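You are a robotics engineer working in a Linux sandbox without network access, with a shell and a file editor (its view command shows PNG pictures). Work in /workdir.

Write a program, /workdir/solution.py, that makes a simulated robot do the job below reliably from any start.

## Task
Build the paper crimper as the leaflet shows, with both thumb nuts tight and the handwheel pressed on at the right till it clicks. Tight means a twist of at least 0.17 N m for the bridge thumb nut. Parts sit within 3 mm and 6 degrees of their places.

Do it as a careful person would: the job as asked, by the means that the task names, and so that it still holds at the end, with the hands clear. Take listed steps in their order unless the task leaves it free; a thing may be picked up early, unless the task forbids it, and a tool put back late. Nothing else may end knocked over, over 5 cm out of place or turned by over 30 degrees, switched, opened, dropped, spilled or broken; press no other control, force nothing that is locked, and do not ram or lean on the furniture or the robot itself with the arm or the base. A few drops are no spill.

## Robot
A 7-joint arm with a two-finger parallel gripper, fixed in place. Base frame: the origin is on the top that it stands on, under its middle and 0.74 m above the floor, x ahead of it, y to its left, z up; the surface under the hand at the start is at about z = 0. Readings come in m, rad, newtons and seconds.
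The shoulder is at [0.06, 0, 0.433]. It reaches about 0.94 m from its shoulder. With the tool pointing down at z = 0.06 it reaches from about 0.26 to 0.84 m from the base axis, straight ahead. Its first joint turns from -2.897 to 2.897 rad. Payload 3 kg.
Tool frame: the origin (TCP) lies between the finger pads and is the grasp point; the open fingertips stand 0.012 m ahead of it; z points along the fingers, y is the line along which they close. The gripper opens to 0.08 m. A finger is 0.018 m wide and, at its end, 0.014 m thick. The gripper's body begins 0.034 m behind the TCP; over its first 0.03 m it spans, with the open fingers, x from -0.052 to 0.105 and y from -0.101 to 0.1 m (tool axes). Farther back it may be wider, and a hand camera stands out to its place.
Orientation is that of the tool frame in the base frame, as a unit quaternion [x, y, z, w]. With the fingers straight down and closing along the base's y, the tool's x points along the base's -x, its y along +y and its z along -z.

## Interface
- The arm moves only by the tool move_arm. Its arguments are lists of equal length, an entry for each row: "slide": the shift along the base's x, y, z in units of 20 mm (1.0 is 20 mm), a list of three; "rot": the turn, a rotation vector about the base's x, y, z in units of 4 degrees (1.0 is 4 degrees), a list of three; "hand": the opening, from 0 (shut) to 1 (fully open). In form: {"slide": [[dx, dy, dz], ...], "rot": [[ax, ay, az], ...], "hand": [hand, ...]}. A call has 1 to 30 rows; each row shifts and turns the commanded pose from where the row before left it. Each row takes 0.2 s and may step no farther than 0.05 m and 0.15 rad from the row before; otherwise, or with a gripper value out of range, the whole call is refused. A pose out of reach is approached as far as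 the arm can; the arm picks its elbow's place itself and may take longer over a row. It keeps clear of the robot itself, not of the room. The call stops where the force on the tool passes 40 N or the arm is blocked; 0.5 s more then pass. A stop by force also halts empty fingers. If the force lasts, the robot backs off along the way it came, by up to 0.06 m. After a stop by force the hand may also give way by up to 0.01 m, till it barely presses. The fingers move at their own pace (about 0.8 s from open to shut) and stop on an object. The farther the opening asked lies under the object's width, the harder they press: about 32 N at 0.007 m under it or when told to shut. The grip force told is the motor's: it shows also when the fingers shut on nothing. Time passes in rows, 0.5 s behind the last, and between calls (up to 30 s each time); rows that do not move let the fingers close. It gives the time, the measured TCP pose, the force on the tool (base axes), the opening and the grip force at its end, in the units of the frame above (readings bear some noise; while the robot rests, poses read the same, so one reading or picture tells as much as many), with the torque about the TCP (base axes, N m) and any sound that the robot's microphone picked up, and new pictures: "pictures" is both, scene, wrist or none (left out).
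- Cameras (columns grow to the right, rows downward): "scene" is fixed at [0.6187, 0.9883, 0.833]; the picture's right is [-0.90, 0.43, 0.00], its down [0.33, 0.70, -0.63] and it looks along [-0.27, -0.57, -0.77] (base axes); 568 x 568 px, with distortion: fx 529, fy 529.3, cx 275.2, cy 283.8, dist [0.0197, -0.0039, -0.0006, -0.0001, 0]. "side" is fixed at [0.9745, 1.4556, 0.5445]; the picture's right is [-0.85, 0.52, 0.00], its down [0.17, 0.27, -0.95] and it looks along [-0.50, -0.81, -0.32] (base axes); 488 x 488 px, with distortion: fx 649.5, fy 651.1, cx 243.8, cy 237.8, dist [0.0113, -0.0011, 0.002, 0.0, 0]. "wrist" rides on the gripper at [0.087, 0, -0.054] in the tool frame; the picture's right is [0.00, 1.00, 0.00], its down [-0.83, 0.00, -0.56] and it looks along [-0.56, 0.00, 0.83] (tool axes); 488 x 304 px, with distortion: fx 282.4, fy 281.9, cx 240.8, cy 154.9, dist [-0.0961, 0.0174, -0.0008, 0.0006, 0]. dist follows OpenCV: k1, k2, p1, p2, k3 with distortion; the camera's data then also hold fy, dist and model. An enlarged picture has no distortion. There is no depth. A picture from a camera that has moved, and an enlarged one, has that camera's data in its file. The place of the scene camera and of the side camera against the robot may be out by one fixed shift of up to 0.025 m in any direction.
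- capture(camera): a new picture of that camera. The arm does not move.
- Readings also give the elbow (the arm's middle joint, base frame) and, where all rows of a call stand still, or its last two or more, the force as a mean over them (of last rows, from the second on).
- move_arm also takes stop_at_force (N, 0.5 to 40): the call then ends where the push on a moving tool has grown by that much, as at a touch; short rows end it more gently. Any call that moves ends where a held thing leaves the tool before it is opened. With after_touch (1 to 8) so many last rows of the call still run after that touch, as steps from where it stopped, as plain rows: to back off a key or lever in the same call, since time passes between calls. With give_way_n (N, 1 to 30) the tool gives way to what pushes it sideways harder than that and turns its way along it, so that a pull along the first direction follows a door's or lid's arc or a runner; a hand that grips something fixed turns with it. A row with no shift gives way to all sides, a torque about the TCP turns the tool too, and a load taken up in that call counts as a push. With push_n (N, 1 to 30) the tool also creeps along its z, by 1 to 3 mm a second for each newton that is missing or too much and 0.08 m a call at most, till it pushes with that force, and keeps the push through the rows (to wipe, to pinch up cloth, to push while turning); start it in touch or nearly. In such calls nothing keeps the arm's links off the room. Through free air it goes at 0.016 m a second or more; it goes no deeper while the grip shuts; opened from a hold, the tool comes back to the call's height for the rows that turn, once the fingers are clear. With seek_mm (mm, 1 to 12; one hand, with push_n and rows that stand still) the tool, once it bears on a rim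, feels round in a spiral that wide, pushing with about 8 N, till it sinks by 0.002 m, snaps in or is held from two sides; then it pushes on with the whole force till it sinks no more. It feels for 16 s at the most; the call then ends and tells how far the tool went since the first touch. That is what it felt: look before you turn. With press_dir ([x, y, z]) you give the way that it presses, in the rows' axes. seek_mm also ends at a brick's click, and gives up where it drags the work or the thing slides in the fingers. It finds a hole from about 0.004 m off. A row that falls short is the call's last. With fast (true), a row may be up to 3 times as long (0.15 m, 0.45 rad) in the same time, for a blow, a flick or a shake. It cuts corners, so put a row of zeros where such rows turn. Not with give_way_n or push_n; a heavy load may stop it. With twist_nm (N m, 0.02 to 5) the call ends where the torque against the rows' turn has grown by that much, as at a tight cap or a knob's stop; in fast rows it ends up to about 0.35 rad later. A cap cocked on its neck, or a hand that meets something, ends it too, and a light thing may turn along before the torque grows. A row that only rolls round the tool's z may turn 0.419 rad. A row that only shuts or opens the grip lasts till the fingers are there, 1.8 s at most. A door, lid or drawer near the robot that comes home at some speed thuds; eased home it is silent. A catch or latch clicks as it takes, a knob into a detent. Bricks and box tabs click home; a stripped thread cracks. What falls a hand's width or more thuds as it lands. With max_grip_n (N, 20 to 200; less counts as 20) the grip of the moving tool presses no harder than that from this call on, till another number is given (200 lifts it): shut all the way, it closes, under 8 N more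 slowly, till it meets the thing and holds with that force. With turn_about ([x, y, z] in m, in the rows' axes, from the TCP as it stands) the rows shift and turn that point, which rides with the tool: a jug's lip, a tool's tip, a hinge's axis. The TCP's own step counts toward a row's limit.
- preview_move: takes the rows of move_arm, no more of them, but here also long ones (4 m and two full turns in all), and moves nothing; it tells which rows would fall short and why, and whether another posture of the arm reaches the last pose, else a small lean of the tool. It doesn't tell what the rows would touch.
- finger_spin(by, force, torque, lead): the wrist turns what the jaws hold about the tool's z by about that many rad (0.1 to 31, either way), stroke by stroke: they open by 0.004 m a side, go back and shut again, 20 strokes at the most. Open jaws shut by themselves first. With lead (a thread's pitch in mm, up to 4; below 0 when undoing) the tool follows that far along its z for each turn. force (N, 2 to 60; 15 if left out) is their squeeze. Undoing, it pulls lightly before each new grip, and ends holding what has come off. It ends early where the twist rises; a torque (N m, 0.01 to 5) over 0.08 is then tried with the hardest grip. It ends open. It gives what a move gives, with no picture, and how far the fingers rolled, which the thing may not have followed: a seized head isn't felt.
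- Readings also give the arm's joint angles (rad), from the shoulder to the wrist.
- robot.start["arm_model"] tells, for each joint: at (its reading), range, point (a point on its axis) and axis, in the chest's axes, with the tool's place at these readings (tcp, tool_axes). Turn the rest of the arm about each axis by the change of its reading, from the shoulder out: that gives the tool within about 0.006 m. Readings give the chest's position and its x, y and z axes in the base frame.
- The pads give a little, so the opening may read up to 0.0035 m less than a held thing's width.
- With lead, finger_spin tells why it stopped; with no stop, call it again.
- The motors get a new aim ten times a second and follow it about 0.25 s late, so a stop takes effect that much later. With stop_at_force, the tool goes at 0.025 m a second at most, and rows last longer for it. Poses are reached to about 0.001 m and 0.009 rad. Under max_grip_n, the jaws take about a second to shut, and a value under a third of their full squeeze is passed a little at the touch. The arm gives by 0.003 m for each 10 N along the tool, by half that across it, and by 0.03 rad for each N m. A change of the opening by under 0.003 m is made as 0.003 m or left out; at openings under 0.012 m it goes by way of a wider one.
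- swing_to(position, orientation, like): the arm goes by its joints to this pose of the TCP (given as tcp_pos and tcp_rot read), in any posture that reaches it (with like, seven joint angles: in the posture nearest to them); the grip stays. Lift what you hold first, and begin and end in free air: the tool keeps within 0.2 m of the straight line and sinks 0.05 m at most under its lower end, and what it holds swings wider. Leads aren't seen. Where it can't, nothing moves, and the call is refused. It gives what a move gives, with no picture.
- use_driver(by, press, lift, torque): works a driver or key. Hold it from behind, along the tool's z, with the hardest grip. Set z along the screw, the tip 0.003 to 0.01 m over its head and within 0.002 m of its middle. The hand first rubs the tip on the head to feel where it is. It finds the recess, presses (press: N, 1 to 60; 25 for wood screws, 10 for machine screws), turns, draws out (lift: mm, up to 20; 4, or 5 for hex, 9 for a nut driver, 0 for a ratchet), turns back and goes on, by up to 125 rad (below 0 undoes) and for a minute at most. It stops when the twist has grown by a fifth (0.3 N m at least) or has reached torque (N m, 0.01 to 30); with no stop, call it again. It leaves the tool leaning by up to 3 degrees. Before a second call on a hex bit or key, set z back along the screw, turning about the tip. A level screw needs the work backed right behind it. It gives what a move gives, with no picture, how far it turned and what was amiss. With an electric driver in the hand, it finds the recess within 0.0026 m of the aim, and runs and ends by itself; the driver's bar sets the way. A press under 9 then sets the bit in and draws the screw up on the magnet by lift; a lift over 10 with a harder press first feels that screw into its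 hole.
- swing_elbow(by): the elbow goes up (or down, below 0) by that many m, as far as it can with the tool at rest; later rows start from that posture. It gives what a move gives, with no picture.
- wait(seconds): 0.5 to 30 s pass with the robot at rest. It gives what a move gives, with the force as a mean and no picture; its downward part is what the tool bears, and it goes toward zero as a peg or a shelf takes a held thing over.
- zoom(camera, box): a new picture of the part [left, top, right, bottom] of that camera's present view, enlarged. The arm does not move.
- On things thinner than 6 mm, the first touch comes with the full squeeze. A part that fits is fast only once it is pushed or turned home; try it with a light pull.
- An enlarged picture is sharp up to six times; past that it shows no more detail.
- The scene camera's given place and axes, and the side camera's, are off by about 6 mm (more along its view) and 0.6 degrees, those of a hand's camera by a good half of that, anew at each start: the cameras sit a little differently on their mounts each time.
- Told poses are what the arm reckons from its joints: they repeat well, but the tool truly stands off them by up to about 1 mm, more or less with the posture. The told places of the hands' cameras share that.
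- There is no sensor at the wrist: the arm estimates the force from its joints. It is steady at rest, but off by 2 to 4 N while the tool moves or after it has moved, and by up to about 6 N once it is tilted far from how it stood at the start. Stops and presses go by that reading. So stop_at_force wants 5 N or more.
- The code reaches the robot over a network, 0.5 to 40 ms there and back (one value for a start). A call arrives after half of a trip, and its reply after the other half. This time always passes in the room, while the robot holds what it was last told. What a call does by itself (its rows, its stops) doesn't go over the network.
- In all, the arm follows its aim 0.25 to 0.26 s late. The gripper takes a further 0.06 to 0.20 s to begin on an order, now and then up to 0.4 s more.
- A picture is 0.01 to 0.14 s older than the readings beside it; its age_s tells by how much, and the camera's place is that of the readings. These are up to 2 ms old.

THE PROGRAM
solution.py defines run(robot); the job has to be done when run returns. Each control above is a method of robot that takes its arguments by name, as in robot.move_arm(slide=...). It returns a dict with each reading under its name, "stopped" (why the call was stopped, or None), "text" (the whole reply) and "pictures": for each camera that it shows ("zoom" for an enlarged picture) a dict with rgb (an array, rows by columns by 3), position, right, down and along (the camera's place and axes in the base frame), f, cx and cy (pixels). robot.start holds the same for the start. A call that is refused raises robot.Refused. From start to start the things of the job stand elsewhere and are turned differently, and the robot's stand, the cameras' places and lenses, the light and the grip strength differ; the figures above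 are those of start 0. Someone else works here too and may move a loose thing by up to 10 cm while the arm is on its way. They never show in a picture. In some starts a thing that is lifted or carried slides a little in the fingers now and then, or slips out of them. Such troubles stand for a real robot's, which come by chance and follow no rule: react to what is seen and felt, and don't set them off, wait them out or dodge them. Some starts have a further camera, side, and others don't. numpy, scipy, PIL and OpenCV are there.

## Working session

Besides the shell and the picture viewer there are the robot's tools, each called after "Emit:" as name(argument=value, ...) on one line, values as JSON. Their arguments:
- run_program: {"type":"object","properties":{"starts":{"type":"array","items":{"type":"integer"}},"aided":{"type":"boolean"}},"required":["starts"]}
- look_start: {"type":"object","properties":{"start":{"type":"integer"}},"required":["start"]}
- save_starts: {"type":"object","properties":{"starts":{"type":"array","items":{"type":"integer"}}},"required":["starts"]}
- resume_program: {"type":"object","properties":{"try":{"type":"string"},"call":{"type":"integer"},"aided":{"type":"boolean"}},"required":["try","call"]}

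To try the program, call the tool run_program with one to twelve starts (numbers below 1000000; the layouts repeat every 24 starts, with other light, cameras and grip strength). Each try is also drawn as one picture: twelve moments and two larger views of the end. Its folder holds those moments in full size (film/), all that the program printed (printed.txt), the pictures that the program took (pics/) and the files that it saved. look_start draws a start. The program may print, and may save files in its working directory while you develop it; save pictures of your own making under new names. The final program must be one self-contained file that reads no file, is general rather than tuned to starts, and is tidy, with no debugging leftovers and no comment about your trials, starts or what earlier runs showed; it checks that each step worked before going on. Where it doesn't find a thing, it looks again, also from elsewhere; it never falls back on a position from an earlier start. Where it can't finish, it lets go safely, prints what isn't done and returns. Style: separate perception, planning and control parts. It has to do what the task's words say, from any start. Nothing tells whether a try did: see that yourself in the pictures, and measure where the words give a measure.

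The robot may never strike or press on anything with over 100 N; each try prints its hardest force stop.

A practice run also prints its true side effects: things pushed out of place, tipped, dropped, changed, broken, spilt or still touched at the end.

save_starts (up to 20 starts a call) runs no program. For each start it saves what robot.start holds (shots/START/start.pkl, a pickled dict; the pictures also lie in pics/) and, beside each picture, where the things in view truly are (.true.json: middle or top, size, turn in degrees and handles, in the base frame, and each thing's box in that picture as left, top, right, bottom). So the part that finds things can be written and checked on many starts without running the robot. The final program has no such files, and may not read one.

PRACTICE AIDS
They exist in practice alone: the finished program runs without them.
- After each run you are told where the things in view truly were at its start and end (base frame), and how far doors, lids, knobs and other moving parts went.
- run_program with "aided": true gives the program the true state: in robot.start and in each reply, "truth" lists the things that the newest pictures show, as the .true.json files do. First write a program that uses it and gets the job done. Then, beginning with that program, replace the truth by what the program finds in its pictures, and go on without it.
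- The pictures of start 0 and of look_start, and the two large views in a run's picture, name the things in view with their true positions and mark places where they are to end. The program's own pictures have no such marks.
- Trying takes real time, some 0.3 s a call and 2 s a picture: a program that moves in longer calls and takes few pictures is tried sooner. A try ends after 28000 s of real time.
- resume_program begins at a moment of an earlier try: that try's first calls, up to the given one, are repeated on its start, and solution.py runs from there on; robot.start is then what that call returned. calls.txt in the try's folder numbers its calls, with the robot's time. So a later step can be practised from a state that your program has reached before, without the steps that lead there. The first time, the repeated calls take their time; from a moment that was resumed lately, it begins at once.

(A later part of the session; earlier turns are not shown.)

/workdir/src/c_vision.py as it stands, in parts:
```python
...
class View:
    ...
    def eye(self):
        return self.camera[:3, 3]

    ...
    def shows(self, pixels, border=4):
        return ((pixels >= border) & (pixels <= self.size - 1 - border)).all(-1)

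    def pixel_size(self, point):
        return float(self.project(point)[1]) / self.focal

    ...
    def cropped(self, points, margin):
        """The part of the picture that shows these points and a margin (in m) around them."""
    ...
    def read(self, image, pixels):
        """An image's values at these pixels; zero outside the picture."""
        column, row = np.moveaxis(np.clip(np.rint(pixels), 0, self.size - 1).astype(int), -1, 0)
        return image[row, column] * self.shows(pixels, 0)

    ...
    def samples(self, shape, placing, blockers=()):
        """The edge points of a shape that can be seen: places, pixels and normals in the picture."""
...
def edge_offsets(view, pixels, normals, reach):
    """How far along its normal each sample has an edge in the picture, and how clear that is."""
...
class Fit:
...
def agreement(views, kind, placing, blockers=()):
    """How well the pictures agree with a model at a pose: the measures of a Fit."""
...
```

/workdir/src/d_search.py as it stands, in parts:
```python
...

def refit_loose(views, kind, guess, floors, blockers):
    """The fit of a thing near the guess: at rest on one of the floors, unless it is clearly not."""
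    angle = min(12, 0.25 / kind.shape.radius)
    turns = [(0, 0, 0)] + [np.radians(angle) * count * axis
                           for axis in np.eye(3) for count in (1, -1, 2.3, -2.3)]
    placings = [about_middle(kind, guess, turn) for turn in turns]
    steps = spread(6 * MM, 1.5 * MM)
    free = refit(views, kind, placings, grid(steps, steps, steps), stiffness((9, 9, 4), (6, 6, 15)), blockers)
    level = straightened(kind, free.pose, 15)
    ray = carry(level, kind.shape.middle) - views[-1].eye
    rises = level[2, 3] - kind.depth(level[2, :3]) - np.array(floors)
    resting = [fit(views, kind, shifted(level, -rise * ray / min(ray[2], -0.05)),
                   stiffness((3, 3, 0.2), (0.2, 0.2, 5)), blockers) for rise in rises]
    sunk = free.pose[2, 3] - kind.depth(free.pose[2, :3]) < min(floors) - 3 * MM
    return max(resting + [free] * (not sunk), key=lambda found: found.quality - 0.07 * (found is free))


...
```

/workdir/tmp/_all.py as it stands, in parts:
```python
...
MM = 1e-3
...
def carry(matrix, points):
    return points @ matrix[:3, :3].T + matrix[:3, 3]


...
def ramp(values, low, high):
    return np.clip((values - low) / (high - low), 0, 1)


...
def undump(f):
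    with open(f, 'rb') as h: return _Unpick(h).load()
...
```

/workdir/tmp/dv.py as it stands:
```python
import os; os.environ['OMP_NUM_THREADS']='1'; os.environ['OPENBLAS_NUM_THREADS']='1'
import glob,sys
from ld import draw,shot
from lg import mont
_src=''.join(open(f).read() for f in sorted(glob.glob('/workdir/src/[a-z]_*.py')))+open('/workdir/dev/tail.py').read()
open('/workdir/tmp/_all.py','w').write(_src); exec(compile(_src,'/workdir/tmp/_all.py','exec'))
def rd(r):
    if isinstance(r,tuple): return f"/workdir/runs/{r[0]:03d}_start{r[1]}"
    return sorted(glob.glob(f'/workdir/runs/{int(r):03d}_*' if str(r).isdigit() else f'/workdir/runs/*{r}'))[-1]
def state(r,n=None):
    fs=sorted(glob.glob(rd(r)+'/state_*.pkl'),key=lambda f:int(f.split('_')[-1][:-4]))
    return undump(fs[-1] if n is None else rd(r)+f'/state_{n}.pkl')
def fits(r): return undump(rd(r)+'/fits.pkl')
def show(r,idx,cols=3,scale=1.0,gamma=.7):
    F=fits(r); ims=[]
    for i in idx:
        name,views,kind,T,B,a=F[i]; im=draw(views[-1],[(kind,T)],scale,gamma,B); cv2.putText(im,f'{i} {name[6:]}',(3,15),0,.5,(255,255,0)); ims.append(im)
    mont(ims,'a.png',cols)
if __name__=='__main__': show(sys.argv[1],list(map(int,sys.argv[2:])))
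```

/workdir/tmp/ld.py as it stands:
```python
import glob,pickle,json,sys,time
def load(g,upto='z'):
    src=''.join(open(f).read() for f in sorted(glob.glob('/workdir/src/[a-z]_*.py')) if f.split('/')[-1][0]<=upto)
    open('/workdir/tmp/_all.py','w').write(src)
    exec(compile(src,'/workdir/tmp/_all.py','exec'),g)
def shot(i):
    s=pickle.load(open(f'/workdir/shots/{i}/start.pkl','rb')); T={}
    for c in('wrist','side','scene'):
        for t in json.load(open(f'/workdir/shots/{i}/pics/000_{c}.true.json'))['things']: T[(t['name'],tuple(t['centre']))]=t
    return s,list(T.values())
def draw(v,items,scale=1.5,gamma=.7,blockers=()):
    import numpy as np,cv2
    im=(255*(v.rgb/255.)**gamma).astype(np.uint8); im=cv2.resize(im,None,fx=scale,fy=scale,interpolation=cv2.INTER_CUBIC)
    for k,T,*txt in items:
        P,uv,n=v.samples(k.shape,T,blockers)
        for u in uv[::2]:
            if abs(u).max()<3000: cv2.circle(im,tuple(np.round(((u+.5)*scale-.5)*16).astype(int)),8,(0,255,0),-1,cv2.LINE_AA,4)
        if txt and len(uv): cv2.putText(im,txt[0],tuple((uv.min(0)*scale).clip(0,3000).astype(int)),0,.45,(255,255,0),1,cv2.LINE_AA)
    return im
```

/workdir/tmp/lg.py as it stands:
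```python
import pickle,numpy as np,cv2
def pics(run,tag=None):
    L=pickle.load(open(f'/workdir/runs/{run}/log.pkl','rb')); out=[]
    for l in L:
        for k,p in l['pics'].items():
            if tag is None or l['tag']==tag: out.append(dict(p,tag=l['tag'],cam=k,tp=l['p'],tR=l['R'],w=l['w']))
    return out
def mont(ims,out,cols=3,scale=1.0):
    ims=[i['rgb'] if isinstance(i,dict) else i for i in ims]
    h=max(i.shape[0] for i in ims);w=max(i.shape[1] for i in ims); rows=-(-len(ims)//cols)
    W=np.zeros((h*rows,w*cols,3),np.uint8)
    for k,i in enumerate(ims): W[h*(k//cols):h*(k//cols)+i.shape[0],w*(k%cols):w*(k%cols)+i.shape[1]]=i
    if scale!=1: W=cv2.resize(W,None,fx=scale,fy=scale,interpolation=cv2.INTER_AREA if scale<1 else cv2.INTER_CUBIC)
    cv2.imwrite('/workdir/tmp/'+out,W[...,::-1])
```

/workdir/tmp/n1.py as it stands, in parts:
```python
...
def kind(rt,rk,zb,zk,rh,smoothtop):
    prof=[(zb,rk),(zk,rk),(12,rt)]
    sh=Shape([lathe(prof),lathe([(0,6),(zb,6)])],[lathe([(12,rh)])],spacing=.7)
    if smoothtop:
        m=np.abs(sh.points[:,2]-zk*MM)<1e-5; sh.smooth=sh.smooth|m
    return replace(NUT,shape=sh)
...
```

Emit:
run_program(starts=[24,25,26,27,28,29,30,31], aided=true)

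```text
start 24: the program ran to its end; ended at 1281 s after 522 calls; force stops 0; side effects: none; picture: runs/032_start24/film.png
truly, at the start (base frame, m): paper crimper frame middle [0.342, 0.498, 0.064], turned 9.0 degrees; silver drive roller middle [0.216, 0.723, 0.024], turned -5.0 degrees; gold top roller middle [0.231, 0.275, 0.024], turned 2.0 degrees; white bearing block middle [0.465, 0.4, 0.02], turned 78.0 degrees; black pressure block middle [0.17, 0.42, 0.013], turned -132.0 degrees; white bearing block middle [0.264, 0.701, 0.02], turned 0.0 degrees; black pressure block middle [0.148, 0.484, 0.008], turned -177.0 degrees; silver bridge middle [0.42, 0.302, 0.017], turned 92.0 degrees; black feed plate middle [0.432, 0.698, 0.019], turned 59.0 degrees; bridge thumb nut middle [0.36, 0.177, 0.012], turned -131.0 degrees; bridge thumb nut middle [0.277, 0.75, 0.012], turned -144.0 degrees; black handwheel middle [0.404, 0.777, 0.034], turned -88.0 degrees
truly, at the end (base frame, m): paper crimper frame middle [0.342, 0.497, 0.064], turned 9.0 degrees; silver drive roller middle [0.347, 0.516, 0.056], turned 99.0 degrees; gold top roller middle [0.34, 0.515, 0.084], turned 99.0 degrees; white bearing block middle [0.289, 0.507, 0.076], turned -171.0 degrees; black pressure block middle [0.39, 0.523, 0.098], turned -171.0 degrees; white bearing block middle [0.39, 0.522, 0.076], turned 9.0 degrees; black pressure block middle [0.289, 0.507, 0.098], turned 9.0 degrees; silver bridge middle [0.34, 0.515, 0.11], turned -171.0 degrees; black feed plate middle [0.349, 0.616, 0.019], turned -154.0 degrees; bridge thumb nut middle [0.291, 0.488, 0.119], turned 70.0 degrees; bridge thumb nut middle [0.386, 0.541, 0.119], turned 74.0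 degrees; black handwheel middle [0.404, 0.777, 0.034], turned -88.0 degrees; paper crimper leaflet middle [-0.01, 0.528, 0.133], turned 93.0 degrees
] share 0.15 v0.10
Setback: the black pressure block has left the jaws.
DROP silver bridge at [0.41  0.366 0.17 ] share 0.3 v0.10
Setback: the silver bridge has left the jaws.
DROP thumb nut at [0.36  0.178 0.164] share 0 v0.05
Setback: the thumb nut has left the jaws.
DROP feed plate at [0.412 0.655 0.17 ] share 0 v0.01
Setback: the feed plate has left the jaws.
Setback: the feed plate can't be gripped.
Setback: the feed plate can't be gripped.
Setback: the feed plate can't be gripped.
Setback: the feed plate can't be gripped.
Setback: the feed plate can't be gripped.
Setback: the feed plate can't be gripped.
Setback: the feed plate can't be gripped.
Setback: the feed plate can't be gripped.
Setback: the feed plate can't be gripped.
Setback: the feed plate can't be gripped.
Setback: the feed plate can't be gripped.
Not done: feed plate, handwheel.
calls 522 sim 1281.1 cpu 388 wall 2064

start 25: the program ran to its end; ended at 1078 s after 452 calls; force stops 0; side effects: none; picture: runs/032_start25/film.png
truly, at the start (base frame, m): paper crimper frame middle [0.501, -0.24, 0.064], turned 157.0 degrees; silver drive roller middle [0.697, -0.196, 0.024], turned -107.0 degrees; gold top roller middle [0.25, -0.209, 0.024], turned -92.0 degrees; white bearing block middle [0.173, -0.325, 0.02], turned 54.0 degrees; black pressure block middle [0.378, -0.372, 0.014], turned -116.0 degrees; white bearing block middle [0.801, -0.188, 0.02], turned 42.0 degrees; black pressure block middle [0.674, -0.336, 0.014], turned -88.0 degrees; silver bridge middle [0.275, -0.398, 0.017], turned 2.0 degrees; black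 feed plate middle [0.817, -0.275, 0.019], turned -22.0 degrees; bridge thumb nut middle [0.141, -0.269, 0.012], turned 128.0 degrees; bridge thumb nut middle [0.725, -0.243, 0.012], turned 122.0 degrees; black handwheel middle [0.751, -0.385, 0.034], turned 179.0 degrees; blue project board middle [0.473, -0.313, 0.011], turned 2.0 degrees
truly, at the end (base frame, m): paper crimper frame middle [0.501, -0.24, 0.064], turned 156.0 degrees; silver drive roller middle [0.487, -0.252, 0.056], turned -114.0 degrees; gold top roller middle [0.494, -0.256, 0.084], turned -113.0 degrees; white bearing block middle [0.447, -0.236, 0.076], turned 157.0 degrees; black pressure block middle [0.447, -0.236, 0.098], turned -23.0 degrees; white bearing block middle [0.541, -0.276, 0.076], turned -24.0 degrees; black pressure block middle [0.54, -0.276, 0.098], turned -24.0 degrees; silver bridge middle [0.494, -0.256, 0.11], turned -24.0 degrees; black feed plate middle [0.514, -0.21, 0.063], turned -24.0 degrees; bridge thumb nut middle [0.44, -0.253, 0.119], turned 78.0 degrees; bridge thumb nut middle [0.548, -0.259, 0.119], turned 130.0 degrees; black handwheel middle [0.751, -0.385, 0.034], turned -179.0 degrees; paper crimper leaflet middle [0.431, 0.018, 0.133], turned -2.0 degrees; blue project board middle [0.473, -0.313, 0.011], turned 2.0 degrees
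DROP white bearing block at [ 0.174 -0.324  0.209] share 0 v0.01
Setback: the white bearing block has left the jaws.
DROP gold top roller at [ 0.309 -0.258  0.173] share 0.15 v0.01
Setback: the gold top roller has left the jaws.
DROP thumb nut at [ 0.196 -0.321  0.168] share 0.15 v0.05
Setback: the thumb nut has left the jaws.
DROP feed plate at [ 0.677 -0.338  0.139] share 0.3 v0.05
Setback: the feed plate has left the jaws.
Setback: list index out of range.
Setback: list index out of range.
Setback: list index out of range.
Setback: list index out of range.
Setback: list index out of range.
Setback: list index out of range.
Setback: list index out of range.
Setback: list index out of range.
Setback: list index out of range.
Setback: list index out of range.
Setback: list index out of range.
Setback: list index out of range.
Not done: handwheel.
calls 452 sim 1078.4 cpu 235 wall 1785

start 26: the program ran to its end; ended at 558 s after 181 calls; force stops 0; side effects: none; picture: runs/032_start26/film.png
truly, at the start (base frame, m): paper crimper frame middle [0.491, -0.271, 0.064], turned -57.0 degrees; silver drive roller middle [0.723, -0.15, 0.024], turned -96.0 degrees; gold top roller middle [0.276, -0.167, 0.024], turned -87.0 degrees; white bearing block middle [0.288, -0.302, 0.02], turned -128.0 degrees; black pressure block middle [0.362, -0.404, 0.014], turned -98.0 degrees; white bearing block middle [0.658, -0.298, 0.02], turned -88.0 degrees; black pressure block middle [0.73, -0.337, 0.014], turned 142.0 degrees; silver bridge middle [0.303, -0.356, 0.017], turned 2.0 degrees; black feed plate middle [0.673, -0.406, 0.019], turned -72.0 degrees; bridge thumb nut middle [0.177, -0.266, 0.012], turned -173.0 degrees; bridge thumb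 nut middle [0.747, -0.216, 0.012], turned 19.0 degrees; black handwheel middle [0.778, -0.338, 0.034], turned -178.0 degrees
truly, at the end (base frame, m): paper crimper frame middle [0.491, -0.271, 0.064], turned -57.0 degrees; silver drive roller middle [0.509, -0.268, 0.056], turned -147.0 degrees; gold top roller middle [0.276, -0.167, 0.024], turned -86.0 degrees; white bearing block middle [0.533, -0.304, 0.076], turned -57.0 degrees; black pressure block middle [0.362, -0.404, 0.014], turned -98.0 degrees; white bearing block middle [0.659, -0.256, 0.014], turned -18.0 degrees; black pressure block middle [0.73, -0.337, 0.014], turned 142.0 degrees; silver bridge middle [0.303, -0.356, 0.017], turned 2.0 degrees; black feed plate middle [0.673, -0.406, 0.019], turned -72.0 degrees; bridge thumb nut middle [0.177, -0.266, 0.012], turned -173.0 degrees; bridge thumb nut middle [0.747, -0.216, 0.012], turned 19.0 degrees; black handwheel middle [0.778, -0.338, 0.034], turned -178.0 degrees
DROP silver drive roller at [ 0.566 -0.236  0.177] share 0.7 v0.01
Setback: the silver drive roller has left the jaws.
Setback: the white bearing block isn't where it was.
DROP white bearing block at [ 0.647 -0.247  0.114] share 0.5 v0.05
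Setback: the white bearing block has left the jaws.
Setback: list index out of range.
Setback: list index out of range.
Setback: list index out of range.
Setback: list index out of range.
Setback: list index out of range.
Setback: list index out of range.
Setback: list index out of range.
Setback: list index out of range.
Setback: list index out of range.
Setback: list index out of range.
Setback: list index out of range.
Setback: list index out of range.
Not done: white bearing block, gold top roller, black pressure block, black pressure block, silver bridge, thumb nut, thumb nut, feed plate, handwheelcalls 181 sim 558.4 cpu 383 wall 1120

start 27: the program ran to its end; ended at 646 s after 383 calls; force stops 0; side effects: none; picture: runs/032_start27/film.png
truly, at the start (base frame, m): paper crimper frame middle [0.51, -0.185, 0.064], turned -93.0 degrees; silver drive roller middle [0.701, -0.161, 0.024], turned -111.0 degrees; gold top roller middle [0.254, -0.169, 0.024], turned -94.0 degrees; white bearing block middle [0.155, -0.274, 0.02], turned -95.0 degrees; black pressure block middle [0.345, -0.431, 0.014], turned 16.0 degrees; white bearing block middle [0.714, -0.247, 0.02], turned 3.0 degrees; black pressure block middle [0.748, -0.407, 0.014], turned 78.0 degrees; silver bridge middle [0.277, -0.358, 0.017], turned 1.0 degrees; black feed plate middle [0.575, -0.363, 0.019], turned -168.0 degrees; bridge thumb nut middle [0.155, -0.317, 0.012], turned 22.0 degrees; bridge thumb nut middle [0.789, -0.276, 0.012], turned 170.0 degrees; black handwheel middle [0.753, -0.35, 0.034], turned 178.0 degrees; paper crimper leaflet middle [0.441, 0.042, 0.133], turned 8.0 degrees; blue project board middle [0.475, -0.275, 0.011], turned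 1.0 degrees
truly, at the end (base frame, m): paper crimper frame middle [0.51, -0.185, 0.064], turned -93.0 degrees; silver drive roller middle [0.527, -0.194, 0.056], turned -3.0 degrees; gold top roller middle [0.528, -0.187, 0.084], turned -3.0 degrees; white bearing block middle [0.525, -0.238, 0.076], turned -93.0 degrees; black pressure block middle [0.494, -0.287, 0.014], turned 65.0 degrees; white bearing block middle [0.53, -0.135, 0.076], turned -93.0 degrees; black pressure block middle [0.748, -0.406, 0.014], turned 78.0 degrees; silver bridge middle [0.277, -0.358, 0.017], turned 1.0 degrees; black feed plate middle [0.575, -0.363, 0.019], turned -168.0 degrees; bridge thumb nut middle [0.155, -0.317, 0.012], turned 22.0 degrees; bridge thumb nut middle [0.789, -0.276, 0.012], turned 170.0 degrees; black handwheel middle [0.753, -0.35, 0.034], turned 178.0 degrees; paper crimper leaflet middle [0.441, 0.042, 0.133], turned 8.0 degrees; blue project board middle [0.475, -0.275, 0.011], turned 1.0 degrees
ing block has left the jaws.
Setback: the white bearing block needs another grip.
Setback: there is no clear way.
DROP gold top roller at [ 0.342 -0.219  0.176] share 0.15 v0.01
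Setback: the gold top roller has left the jaws.
DROP black pressure block at [ 0.481 -0.306  0.183] share 0.7 v0.05
Setback: the black pressure block has left the jaws.
Setback: list index out of range.
Setback: the jaws didn't get round the black pressure block.
Setback: list index out of range.
Setback: list index out of range.
Setback: list index out of range.
Setback: list index out of range.
Setback: list index out of range.
Setback: list index out of range.
Setback: list index out of range.
Setback: list index out of range.
Setback: list index out of range.
Not done: black pressure block, black pressure block, silver bridge, thumb nut, thumb nut, feed plate, handwheel.
calls 383 sim 645.9 cpu 241 wall 1025

start 28: the program ran to its end; ended at 284 s after 118 calls; force stops 0; side effects: none; picture: runs/032_start28/film.png
truly, at the start (base frame, m): paper crimper frame middle [0.326, 0.471, 0.064], turned 88.0 degrees; silver drive roller middle [0.235, 0.702, 0.024], turned -9.0 degrees; gold top roller middle [0.222, 0.254, 0.024], turned -1.0 degrees; white bearing block middle [0.482, 0.284, 0.02], turned 37.0 degrees; black pressure block middle [0.227, 0.36, 0.014], turned -24.0 degrees; white bearing block middle [0.201, 0.48, 0.02], turned -164.0 degrees; black pressure block middle [0.396, 0.702, 0.014], turned 112.0 degrees; silver bridge middle [0.412, 0.268, 0.017], turned 88.0 degrees; black feed plate middle [0.46, 0.614, 0.019], turned -80.0 degrees; bridge thumb nut middle [0.28, 0.232, 0.012], turned 23.0 degrees; bridge thumb nut middle [0.264, 0.802, 0.012], turned 128.0 degrees; black handwheel middle [0.427, 0.744, 0.034], turned -92.0 degrees
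truly, at the end (base frame, m): paper crimper frame middle [0.326, 0.471, 0.064], turned 88.0 degrees; silver drive roller middle [0.309, 0.479, 0.056], turned -1.0 degrees; gold top roller middle [0.222, 0.254, 0.024], turned 0.0 degrees; white bearing block middle [0.506, 0.303, 0.012], turned 178.0 degrees; black pressure block middle [0.227, 0.36, 0.014], turned -24.0 degrees; white bearing block middle [0.165, 0.542, 0.011], turned 178.0 degrees; black pressure block middle [0.396, 0.702, 0.014], turned 112.0 degrees; silver bridge middle [0.412, 0.268, 0.017], turned 88.0 degrees; black feed plate middle [0.46, 0.614, 0.019], turned -80.0 degrees; bridge thumb nut middle [0.28, 0.232, 0.012], turned 23.0 degrees; bridge thumb nut middle [0.264, 0.802, 0.012], turned 128.0 degrees; black handwheel middle [0.427, 0.744, 0.034], turned -92.0 degrees; paper crimper leaflet middle [-0.02, 0.49, 0.133], turned 105.0 degrees
DROP white bearing block at [0.238 0.497 0.171] share 0.5 v0.10
Setback: the white bearing block has left the jaws.
Setback: the white bearing block has left the jaws.
Setback: the white bearing block can't be gripped.
Setback: the white bearing block can't be gripped.
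Setback: the white bearing block can't be gripped.
Setback: the white bearing block can't be gripped.
Setback: the white bearing block can't be gripped.
Setback: the white bearing block can't be gripped.
Setback: the white bearing block can't be gripped.
Setback: the white bearing block can't be gripped.
Setback: the white bearing block can't be gripped.
Setback: the white bearing block can't be gripped.
Not done: white bearing block, white bearing block, gold top roller, black pressure block, black pressure block, silver bridge, thumb nut, thumb nut, calls 118 sim 284.4 cpu 167 wall 607

start 29: the program ran to its end; ended at 1212 s after 742 calls; force stops 0; side effects: none; picture: runs/032_start29/film.png
truly, at the start (base frame, m): paper crimper frame middle [0.5, 0.136, 0.064], turned 45.0 degrees; silver drive roller middle [0.592, 0.366, 0.024], turned -55.0 degrees; gold top roller middle [0.276, 0.05, 0.024], turned -45.0 degrees; white bearing block middle [0.349, 0.045, 0.02], turned -110.0 degrees; black pressure block middle [0.385, 0.156, 0.014], turned 161.0 degrees; white bearing block middle [0.602, 0.102, 0.02], turned 108.0 degrees; black pressure block middle [0.826, 0.283, 0.014], turned -116.0 degrees; silver bridge middle [0.424, -0.071, 0.017], turned 45.0 degrees; black feed plate middle [0.714, 0.13, 0.019], turned -111.0 degrees; bridge thumb nut middle [0.315, -0.153, 0.012], turned -123.0 degrees; bridge thumb nut middle [0.708, 0.308, 0.012], turned -85.0 degrees; black handwheel middle [0.761, 0.266, 0.034], turned -135.0 degrees
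truly, at the end (base frame, m): paper crimper frame middle [0.5, 0.136, 0.064], turned 45.0 degrees; silver drive roller middle [0.494, 0.155, 0.056], turned 135.0 degrees; gold top roller middle [0.502, 0.138, 0.077], turned -113.0 degrees; white bearing block middle [0.452, 0.112, 0.076], turned -135.0 degrees; black pressure block middle [0.385, 0.156, 0.014], turned 161.0 degrees; white bearing block middle [0.524, 0.185, 0.076], turned 45.0 degrees; black pressure block middle [0.826, 0.283, 0.014], turned -116.0 degrees; silver bridge middle [0.424, -0.071, 0.017], turned 45.0 degrees; black feed plate middle [0.714, 0.13, 0.019], turned -111.0 degrees; bridge thumb nut middle [0.315, -0.153, 0.012], turned -123.0 degrees; bridge thumb nut middle [0.708, 0.309, 0.012], turned -85.0 degrees; black handwheel middle [0.761, 0.266, 0.034], turned -135.0 degrees
DROP white bearing block at [0.411 0.063 0.18 ] share 0.15 v0.01
Setback: the white bearing block has left the jaws.
DROP gold top roller at [0.453 0.125 0.176] share 0.7 v0.01
Setback: the gold top roller has left the jaws.
Setback: no gold top roller is found.
Setback: no gold top roller is found.
Setback: no gold top roller is found.
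Setback: the gold top roller can't be gripped.
Setback: the gold top roller can't be gripped.
Setback: no gold top roller is found.
Setback: no gold top roller is found.
Setback: no gold top roller is found.
Setback: no gold top roller is found.
Setback: no gold top roller is found.
Setback: no gold top roller is found.
Not done: gold top roller, black pressure block, black pressure block, silver bridge, thumb nut, thumb nut, feed plate, handwheel.
calls 742 sim 1211.5 cpu 428 wall 1617

start 30: the program ran to its end; ended at 955 s after 462 calls; force stops 0; side effects: none; picture: runs/032_start30/film.png
truly, at the start (base frame, m): paper crimper frame middle [0.481, 0.141, 0.064], turned 94.0 degrees; silver drive roller middle [0.592, 0.366, 0.024], turned -55.0 degrees; gold top roller middle [0.276, 0.05, 0.024], turned -44.0 degrees; white bearing block middle [0.308, -0.097, 0.02], turned -11.0 degrees; black pressure block middle [0.266, -0.032, 0.014], turned 51.0 degrees; white bearing block middle [0.677, 0.278, 0.02], turned -45.0 degrees; black pressure block middle [0.788, 0.344, 0.014], turned -174.0 degrees; silver bridge middle [0.424, -0.071, 0.017], turned 45.0 degrees; black feed plate middle [0.686, 0.191, 0.02], turned 45.0 degrees; bridge thumb nut middle [0.251, -0.091, 0.012], turned -86.0 degrees; bridge thumb nut middle [0.636, 0.332, 0.012], turned -44.0 degrees; black handwheel middle [0.761, 0.266, 0.034], turned -136.0 degrees; paper crimper leaflet middle [0.312, 0.365, 0.133], turned 53.0 degrees; blue project board middle [0.509, 0.127, 0.011], turned 45.0 degrees
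truly, at the end (base frame, m): paper crimper frame middle [0.481, 0.141, 0.064], turned 94.0 degrees; silver drive roller middle [0.463, 0.148, 0.056], turned 4.0 degrees; gold top roller middle [0.346, 0.221, 0.014], turned -46.0 degrees; white bearing block middle [0.467, 0.088, 0.076], turned 95.0 degrees; black pressure block middle [0.266, -0.032, 0.014], turned 51.0 degrees; white bearing block middle [0.46, 0.191, 0.076], turned -85.0 degrees; black pressure block middle [0.788, 0.344, 0.014], turned -174.0 degrees; silver bridge middle [0.424, -0.071, 0.017], turned 45.0 degrees; black feed plate middle [0.686, 0.191, 0.02], turned 45.0 degrees; bridge thumb nut middle [0.251, -0.091, 0.012], turned -86.0 degrees; bridge thumb nut middle [0.636, 0.332, 0.012], turned -44.0 degrees; black handwheel middle [0.761, 0.266, 0.034], turned -136.0 degrees; paper crimper leaflet middle [0.312, 0.365, 0.133], turned 53.0 degrees
Setback: the silver drive roller isn't where it was.
Setback: the silver drive roller isn't where it was.
DROP gold top roller at [0.436 0.115 0.173] share 0.7 v0.10
Setback: the gold top roller has left the jaws.
Setback: the gold top roller can't be gripped.
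Setback: the gold top roller can't be gripped.
Setback: the gold top roller can't be gripped.
Setback: the gold top roller can't be gripped.
Setback: the gold top roller can't be gripped.
Setback: the gold top roller can't be gripped.
Setback: the gold top roller can't be gripped.
Setback: the gold top roller can't be gripped.
Setback: the gold top roller can't be gripped.
Setback: the gold top roller can't be gripped.
Setback: the gold top roller can't be gripped.
Not done: gold top roller, black pressure block, black pressure block, silver bridge, thumb nut, thumb nut, feed plate, handwheel.
calls 462 sim 954.8 cpu 540 wall 1587

start 31: the program ran to its end; ended at 424 s after 180 calls; force stops 0; side effects: none; picture: runs/032_start31/film.png
truly, at the start (base frame, m): paper crimper frame middle [0.46, 0.167, 0.064], turned 145.0 degrees; silver drive roller middle [0.602, 0.373, 0.024], turned -56.0 degrees; gold top roller middle [0.292, 0.049, 0.024], turned -41.0 degrees; white bearing block middle [0.319, 0.136, 0.02], turned -62.0 degrees; black pressure block middle [0.435, 0.045, 0.014], turned -132.0 degrees; white bearing block middle [0.55, 0.275, 0.02], turned 72.0 degrees; black pressure block middle [0.83, 0.326, 0.014], turned -35.0 degrees; silver bridge middle [0.443, -0.068, 0.017], turned 46.0 degrees; black feed plate middle [0.684, 0.143, 0.019], turned 91.0 degrees; bridge thumb nut middle [0.349, -0.071, 0.012], turned -105.0 degrees; bridge thumb nut middle [0.768, 0.41, 0.012], turned 175.0 degrees; black handwheel middle [0.772, 0.276, 0.034], turned -136.0 degrees; paper crimper leaflet middle [0.378, 0.421, 0.133], turned 40.0 degrees; blue project board middle [0.524, 0.132, 0.011], turned 46.0 degrees
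truly, at the end (base frame, m): paper crimper frame middle [0.46, 0.167, 0.064], turned 145.0 degrees; silver drive roller middle [0.443, 0.157, 0.056], turned 55.0 degrees; gold top roller middle [0.292, 0.049, 0.024], turned -39.0 degrees; white bearing block middle [0.365, 0.216, 0.012], turned -32.0 degrees; black pressure block middle [0.435, 0.045, 0.014], turned -132.0 degrees; white bearing block middle [0.407, 0.182, 0.076], turned -35.0 degrees; black pressure block middle [0.83, 0.326, 0.014], turned -35.0 degrees; silver bridge middle [0.443, -0.068, 0.017], turned 46.0 degrees; black feed plate middle [0.684, 0.143, 0.019], turned 91.0 degrees; bridge thumb nut middle [0.349, -0.071, 0.012], turned -105.0 degrees; bridge thumb nut middle [0.768, 0.41, 0.012], turned 175.0 degrees; black handwheel middle [0.773, 0.277, 0.034], turned -47.0 degrees; paper crimper leaflet middle [0.378, 0.421, 0.133], turned 40.0 degrees
ing block at [0.394 0.176 0.17 ] share 0.7 v0.10
Setback: the white bearing block has left the jaws.
Setback: the white bearing block can't be gripped.
Setback: the white bearing block can't be gripped.
Setback: the white bearing block can't be gripped.
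Setback: the white bearing block can't be gripped.
Setback: the white bearing block can't be gripped.
Setback: the white bearing block can't be gripped.
Setback: the white bearing block can't be gripped.
Setback: the white bearing block can't be gripped.
Setback: the white bearing block can't be gripped.
Setback: the white bearing block can't be gripped.
Setback: the white bearing block can't be gripped.
Setback: the white bearing block can't be gripped.
Not done: white bearing block, gold top roller, black pressure block, black pressure block, silver bridge, thumb nut, thumb nut, feed plate, handwheelcalls 180 sim 423.5 cpu 267 wall 910
```

```bash
cd /workdir; grep -A14 -m1 Traceback runs/032_start25/dev.txt | cut -c1-170; grep -h " ID[0-9]" runs/032_start*/dev.txt | awk '!s[$3 $4 $5 $6 $7 $8 $9]++' | cut -c1-150 | grep -v "up\[.0\. .0\.  1\.\].*tilt \(0\|None\)" | head -70
```

```text
 Traceback (most recent call last):
   File "solution.py", line 2576, in g
     try: return f(self, *a, **k)
                 ~^^^^^^^^^^^^^^^
   File "solution.py", line 2451, in do
     self.fetch(step)
     ~~~~~~~~~~^^^^^^
   File "solution.py", line 2290, in fetch
     thing, view = self.scout.locate(step.kind)
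                   ~~~~~~~~~~~~~~~~~^^^^^^^^^^^
   File "solution.py", line 2134, in locate
     view = self.inspect(thing)
   File "solution.py", line 2144, in inspect
     found = identify(view, kind, thing.pose, floors, blockers)
   File "solution.py", line 2560, in identify
  #23 ID0 silver drive roller q0.80 up[-0. -0.  1.] hd92 truth off [ 1. -0. -3.] tilt 90 yaw -5.0
```

```bash
cd /workdir; for s in 25 26 27; do grep -A34 -m1 Traceback runs/032_start$s/dev.txt | grep -v "^ *[~^]*$" | sed -n '8,22p' | cut -c1-150; echo; done
```

```text
   File "solution.py", line 2134, in locate
     view = self.inspect(thing)
   File "solution.py", line 2144, in inspect
     found = identify(view, kind, thing.pose, floors, blockers)
   File "solution.py", line 2560, in identify
     ts = [t for t in SPY[0].truth if kind.name.split()[-1] in t['name'].split()[-1] and kind.name.split()[-2] in t['name']]
 IndexError: list index out of range
Setback: list index out of range.
#429 t1047 do ===== 10 handwheel
  #431 [129] loose handwheel q0.53 (s0.46 c0.77 v1.00 e91) d-2.8 -1.7 2.0 -0.1 -1.0 0.1 at [ 759.  -384.3   33.8] up[0. 0. 1.]
  #431 [130] loose handwheel q0.75 (s0.65 c0.87 v1.00 e111) d0.1 -0.2 0.7 2.6 0.1 0.1 at [ 751.1 -384.6   33.8] up[ 0. -0.  1.]
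  #431 [131] loose handwheel q0.22 (s0.21 c0.60 v1.00 e65) d0.7 -0.4 1.1 -2.6 2.7 -0.0 at [ 745.3 -386.    18. ] up[-1.  0.  0.]
  #431 [132] loose handwheel q0.28 (s0.30 c0.59 v1.00 e62) d0.4 0.8 2.3 33.0 9.3 -164.3 at [ 749.3 -386.    20.6] up[ 0.9 -0.   0.3]
  #431 [133] loose handwheel q0.53 (s0.46 c0.77 v1.00 e91) d-0.0 0.0 0.0 0.0 0.0 0.0 at [ 759.  -384.3   33.8] up[0. 0. 1.]
 Traceback (most recent call last):

   File "solution.py", line 2277, in clear_away
     was_doubtful, view = thing.doubt, self.scout.inspect(thing)
   File "solution.py", line 2144, in inspect
     found = identify(view, kind, thing.pose, floors, blockers)
   File "solution.py", line 2560, in identify
     ts = [t for t in SPY[0].truth if kind.name.split()[-1] in t['name'].split()[-1] and kind.name.split()[-2] in t['name']]
 IndexError: list index out of range
Setback: list index out of range.
#135 t289 do ===== 2 white bearing block
  #137 [58] loose block q0.80 (s0.67 c0.99 v1.00 e80) d-0.0 -0.0 0.0 -0.1 -0.0 -0.6 at [ 658.7 -256.3   14. ] up[1. 0. 0.]
  #137 [59] loose block q0.57 (s0.41 c0.98 v1.00 e45) d0.3 -5.8 2.9 25.4 1.6 4.3 at [ 655.9 -256.6   25.8] up[ 0.4 -0.3  0.9]
  #137 [60] loose block q0.69 (s0.58 c1.00 v1.00 e44) d-1.4 -0.4 0.4 7.6 -3.0 -0.4 at [ 652.6 -253.5   21.4] up[-0.1  1.  -0.2]
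  #137 [61] loose block q0.39 (s0.26 c0.98 v1.00 e30) d0.2 0.2 -3.7 0.8 -2.0 0.3 at [ 653.6 -254.3   20. ] up[ 0.  0. -1.]
  #137 ID6 white bearing block q0.80 up[1. 0. 0.] hd52 truth off [-0. -0.  0.] tilt 90 yaw -18.0
  #139 [62] loose handwheel q0.70 (s0.52 c0.98 v1.00 e94) d0.2 0.9 1.9 0.7 -1.3 0.3 at [ 777.7 -337.9   33.8] up[ 0. -0.  1.]

   File "solution.py", line 2277, in clear_away
     was_doubtful, view = thing.doubt, self.scout.inspect(thing)
   File "solution.py", line 2144, in inspect
     found = identify(view, kind, thing.pose, floors, blockers)
   File "solution.py", line 2560, in identify
     ts = [t for t in SPY[0].truth if kind.name.split()[-1] in t['name'].split()[-1] and kind.name.split()[-2] in t['name']]
 IndexError: list index out of range
Setback: list index out of range.
#309 t532 do ===== 4 black pressure block
  #312 [105] loose block q0.89 (s0.83 c1.00 v1.00 e66) d-0.0 -0.1 -0.0 0.0 -0.0 -0.1 at [ 748.7 -406.5   14. ] up[-0. -0.  1.]
  #312 [106] loose block q0.44 (s0.27 c0.90 v1.00 e27) d-0.3 0.9 2.3 1.0 -0.1 8.0 at [ 748.4 -405.2   14. ] up[ 1.  0. -0.]
  #312 [107] loose block q0.67 (s0.56 c0.96 v1.00 e49) d-2.9 -1.2 6.7 4.7 -28.0 -3.4 at [ 750.5 -410.4   23.3] up[0.2 0.9 0.4]
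  #312 ID12 black pressure block q0.89 up[-0. -0.  1.] hd78 truth off [ 1.  0. -0.] tilt 0 yaw 78.0
  #318 [108] loose block q0.85 (s0.77 c0.96 v1.00 e118) d0.0 0.1 -0.2 -0.1 -0.0 0.3 at [ 748.7 -406.4   13.8] up[-0. -0.  1.]
#318 t545 take black pressure block p40 r0 w16 [ 5. 16.] c9.2
```

```bash
cd /workdir/tmp; cat > fin.py <<'E'
from dv import *
r=int(sys.argv[1]); ims=[]
for s in map(int,sys.argv[2:]):
    I=undump(rd((r,s))+'/ids.pkl'); a,T,tr=I[-1]; im=draw(a[0],[(a[1],T)],0.8,.6,a[4]); cv2.putText(im,f'{s}',(3,15),0,.5,(255,255,0)); ims.append(im)
    f=sorted(glob.glob(rd((r,s))+'/film/*'))[-1]; ims.append(cv2.resize(cv2.imread(f)[:,:,::-1],(390,390)))
mont(ims[::2]+ims[1::2],'a.png',len(ims)//2)
E
python fin.py 32 24 28 29 30 31; ls ../runs/032_start24/film
```

```text
00_0s.png
01_42s.png
02_92s.png
03_146s.png
04_207s.png
05_294s.png
06_365s.png
07_502s.png
08_733s.png
09_1019s.png
10_1108s.png
11_1281s.png
```

View /workdir/tmp/a.png

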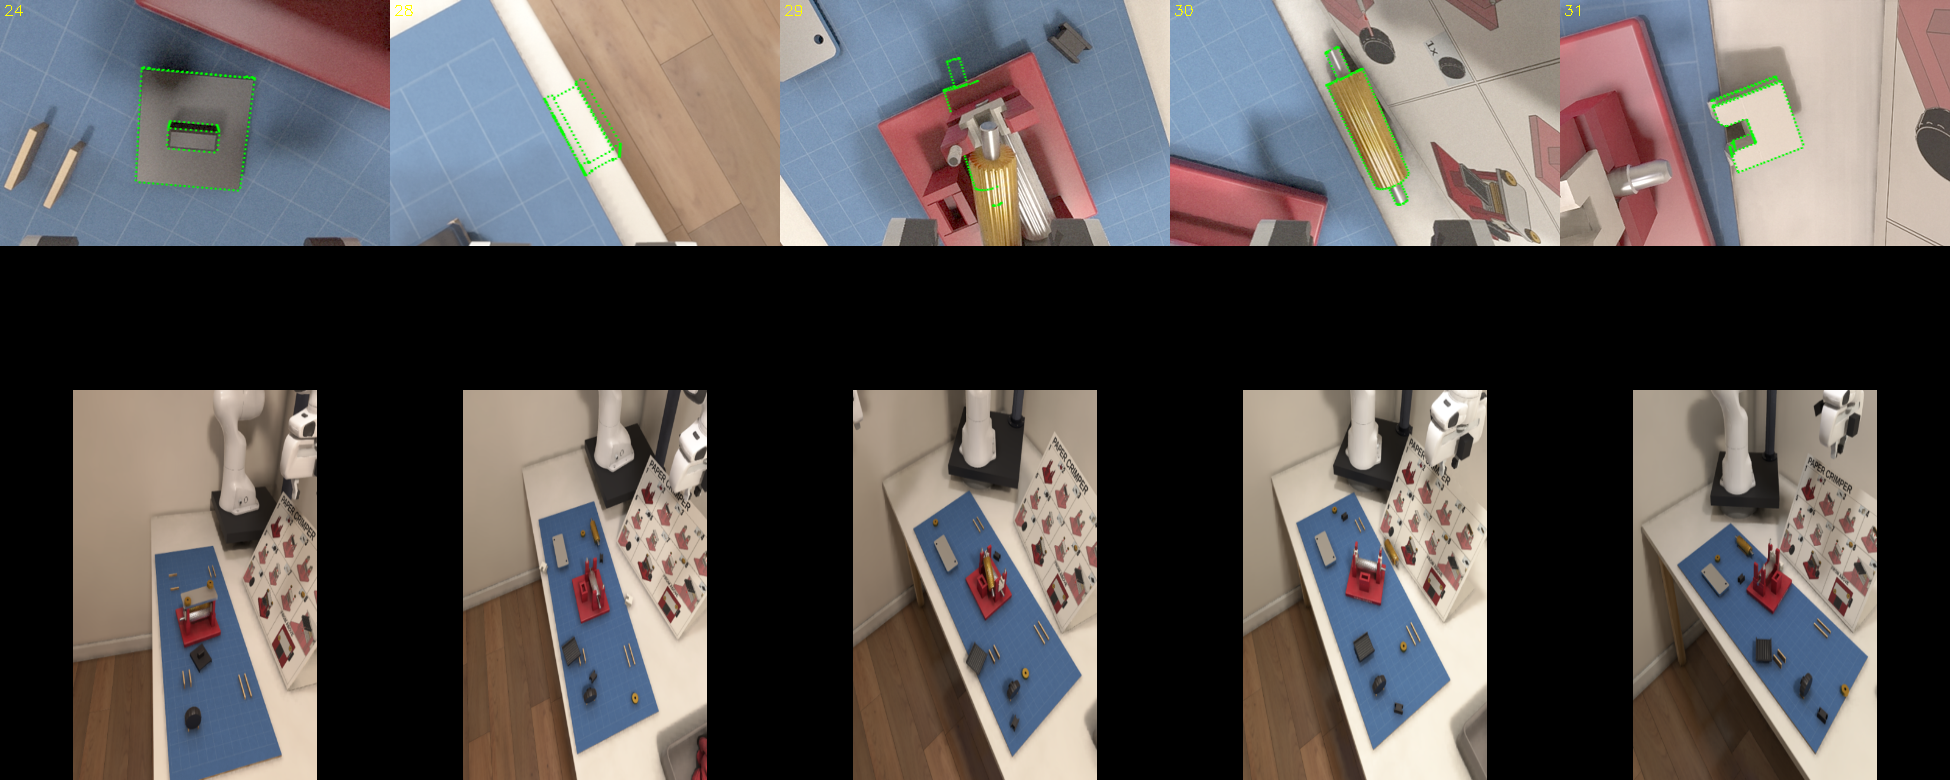

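```bash
cd /workdir/tmp; sed -i "s/kind.name.split()\[-2\] in t\['name'\]/kind.name.split()[-2:][0] in t['name']/" ../dev/tail.py; cat > sl.py <<'E'
import pickle,glob,numpy as np,re
for d in sorted(glob.glob('../runs/0[23]*')):
    try: L=pickle.load(open(d+'/log.pkl','rb'))
    except Exception: continue
    txt=open(d+'/dev.txt').read()
    for i,(n,kw,o) in enumerate(L):
        if isinstance(o,dict) and 'left the tool' in str(o.get('stopped')):
            p=next(x[2] for x in L[i-1::-1] if isinstance(x[2],dict) and 'tcp_pos' in x[2])
            tk=[m for m in re.finditer(r'#(\d+) t(\d+) take (.*?) p',txt) if int(m[1])<=i][-1:]
            print(d[-11:],i+1,n,tk[0][3] if tk else '', 'from',np.round(p['tcp_pos'],3),'to',np.round(o['tcp_pos'],3),o.get('heard'))
E
python sl.py; grep -c "left the jaws" ../runs/0{25,28,31}*/dev.txt | tr '\n' ' '
```

```text
/025_start1 511 move_arm handwheel from [ 0.754 -0.385  0.06 ] to [ 0.738 -0.375  0.103] None
/025_start2 35 move_arm silver drive roller from [ 0.704 -0.151  0.03 ] to [ 0.705 -0.151  0.054] None
/025_start2 265 move_arm silver bridge from [ 0.302 -0.357  0.045] to [ 0.302 -0.356  0.056] None
/028_start0 189 move_arm black from [0.302 0.263 0.053] to [0.301 0.263 0.061] None
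/028_start0 318 move_arm thumb nut from [0.359 0.177 0.02 ] to [0.36  0.178 0.043] None
/028_start0 385 move_arm thumb nut from [0.275 0.748 0.022] to [0.277 0.749 0.048] None
/028_start0 502 swing_to feed from [0.327 0.324 0.173] to [0.338 0.371 0.178] thud
/028_start0 524 move_arm feed from [0.346 0.347 0.05 ] to [0.346 0.346 0.139] None
/031_start0 248 move_arm thumb nut from [0.358 0.177 0.045] to [0.358 0.178 0.162] None
/031_start0 271 move_arm thumb nut from [0.36  0.178 0.045] to [0.36  0.178 0.166] thud
031_start10 36 swing_to silver drive roller from [0.229 0.615 0.175] to [0.238 0.609 0.177] thud
/031_start6 36 move_arm silver drive roller from [0.581 0.354 0.055] to [0.58  0.355 0.141] None
032_start28 86 move_arm white bearing block from [0.483 0.285 0.059] to [0.483 0.284 0.119] None
032_start31 36 move_arm silver drive roller from [0.589 0.359 0.054] to [0.589 0.36  0.156] None
../runs/025_start1/dev.txt:1 ../runs/025_start2/dev.txt:2 ../runs/028_start0/dev.txt:5 ../runs/028_start3/dev.txt:0 ../runs/028_start4/dev.txt:0 ../runs/028_start5/dev.txt:0 ../runs/031_start0/dev.txt:2 ../runs/031_start10/dev.txt:1 ../runs/031_start11/dev.txt:0 ../runs/031_start3/dev.txt:0 ../runs/031_start4/dev.txt:0 ../runs/031_start6/dev.txt:1 ../runs/031_start7/dev.txt:0 ../runs/031_start8/dev.txt:0 
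```

```bash
cd /workdir/tmp; cat > dirs.py <<'E'
from dv import *
import scipy.linalg as sl
def both(views,kind,T,B):
    R=[]
    for view in views:
        view = view.cropped(carry(T, kind.shape.corners), 12 * MM)
        _, px, n = view.samples(kind.shape, T, B); ins=view.shows(px)
        if ins.sum()<10: continue
        pixel = view.pixel_size(carry(T, kind.shape.middle)); near = max(0.8, 0.3 * MM / pixel)
        o,c = edge_offsets(view, px[ins], n[ins], int(near) + 2); s=np.sqrt(c) * ramp(np.abs(o), 1.5 * near, 0.75 * near); n=n[ins]
        R.append((s.mean(), sl.eigvalsh((n.T*s)@n, n.T@n+1e-6*np.eye(2))[0]))
    return np.mean(R,0) if R else np.zeros(2)
from collections import defaultdict
D=defaultdict(list)
for d in sorted(glob.glob('../runs/032_*')):
    for a,T,tr in undump(d+'/ids.pkl'):
        k=a[1]; m=carry(T,k.shape.middle); ts=[t for t in tr if k.name.split()[-1] in t['name'].split()[-1] and k.name.split()[-2:][0] in t['name']]
        ok=bool(ts) and min(np.linalg.norm(m-t['centre']) for t in ts)<0.006
        f=Fit(T,None,*agreement([a[0]],k,T,a[4]))
        if f.quality>0.35: D[(k.name,ok)].append((*both([a[0]],k,T,a[4]),f.quality,f.colour-f.spill))
for d in sorted(glob.glob('../runs/031_*'))[:4]:
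    for name,views,k,T,B,a in undump(d+'/fits.pkl'):
        if name!='refit_loose':
            f=Fit(T,None,*agreement(views,k,T,B))
            if f.seen>.2: D[(name+' '+k.name,True)].append((*both(views,k,T,B),f.quality,f.colour-f.spill))
for k in sorted(D):
    v=np.array(D[k]); print(k,len(v),'mean',np.round(np.percentile(v[:,0],[0,50,100]),2),'worst',np.round(np.percentile(v[:,1],[0,50,100]),2),'ratio',np.round(np.percentile(v[:,1]/v[:,0],[0,50,100]),2))
E
python dirs.py
```

```text
('black pressure block', np.True_) 18 mean [0.71 0.83 0.93] worst [0.62 0.79 0.89] ratio [0.82 0.96 0.99]
('feed plate', np.True_) 14 mean [0.47 0.51 0.78] worst [0.41 0.45 0.76] ratio [0.85 0.88 0.99]
('gold top roller', np.False_) 22 mean [0.42 0.61 0.7 ] worst [0.05 0.39 0.58] ratio [0.08 0.73 0.85]
('gold top roller', np.True_) 18 mean [0.71 0.77 0.8 ] worst [0.43 0.61 0.68] ratio [0.6  0.81 0.85]
('refit_frame frame', True) 149 mean [0.11 0.76 0.92] worst [0.04 0.72 0.9 ] ratio [0.33 0.95 0.99]
('refit_held black pressure block', True) 21 mean [0.67 0.9  0.98] worst [0.36 0.81 0.97] ratio [0.45 0.95 0.99]
('refit_held feed plate', True) 10 mean [0.78 0.84 0.87] worst [0.49 0.79 0.84] ratio [0.61 0.93 0.98]
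('refit_held gold top roller', True) 10 mean [0.51 0.7  0.81] worst [0.48 0.58 0.8 ] ratio [0.78 0.9  0.99]
('refit_held handwheel', True) 23 mean [0.42 0.55 0.71] worst [0.39 0.52 0.69] ratio [0.85 0.96 0.99]
('refit_held silver bridge', True) 8 mean [0.78 0.83 0.86] worst [0.77 0.82 0.85] ratio [0.97 0.98 0.99]
('refit_held silver drive roller', True) 8 mean [0.54 0.68 0.76] worst [0.44 0.5  0.6 ] ratio [0.7  0.78 0.86]
('refit_held thumb nut', True) 22 mean [0.85 0.95 0.98] worst [0.78 0.91 0.95] ratio [0.92 0.97 0.99]
('refit_held white bearing block', True) 18 mean [0.86 0.92 0.96] worst [0.78 0.91 0.94] ratio [0.9  0.99 1.  ]
('refit_seated black pressure block', True) 8 mean [0.84 0.92 0.93] worst [0.81 0.9  0.93] ratio [0.88 0.99 1.  ]
('refit_seated feed plate', True) 4 mean [0.85 0.87 0.88] worst [0.82 0.85 0.87] ratio [0.96 0.97 0.98]
('refit_seated gold top roller', True) 4 mean [0.56 0.58 0.62] worst [0.32 0.48 0.5 ] ratio [0.57 0.79 0.89]
('refit_seated handwheel', True) 4 mean [0.37 0.59 0.76] worst [0.27 0.54 0.74] ratio [0.73 0.91 0.97]
('refit_seated silver bridge', True) 4 mean [0.79 0.89 0.94] worst [0.63 0.85 0.91] ratio [0.79 0.95 0.98]
('refit_seated silver drive roller', True) 4 mean [0.48 0.5  0.6 ] worst [0.41 0.44 0.56] ratio [0.83 0.89 0.93]
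('refit_seated thumb nut', True) 16 mean [0.81 0.87 0.93] worst [0.64 0.75 0.86] ratio [0.79 0.86 0.92]
('refit_seated white bearing block', True) 8 mean [0.82 0.92 0.95] worst [0.8  0.87 0.94] ratio [0.89 0.98 0.99]
('silver bridge', np.True_) 3 mean [0.93 0.94 1.  ] worst [0.79 0.86 1.  ] ratio [0.85 0.93 1.  ]
('silver drive roller', np.False_) 16 mean [0.33 0.39 0.5 ] worst [0.07 0.22 0.41] ratio [0.19 0.58 0.85]
('silver drive roller', np.True_) 12 mean [0.5  0.66 0.73] worst [0.38 0.56 0.67] ratio [0.63 0.88 0.99]
('thumb nut', np.True_) 7 mean [0.7  0.87 0.9 ] worst [0.61 0.83 0.89] ratio [0.87 0.94 0.98]
('white bearing block', np.False_) 10 mean [0.35 0.53 0.6 ] worst [0.02 0.11 0.2 ] ratio [0.06 0.2  0.38]
('white bearing block', np.True_) 49 mean [0.67 0.81 0.97] worst [0.55 0.77 0.95] ratio [0.81 0.95 0.98]
```

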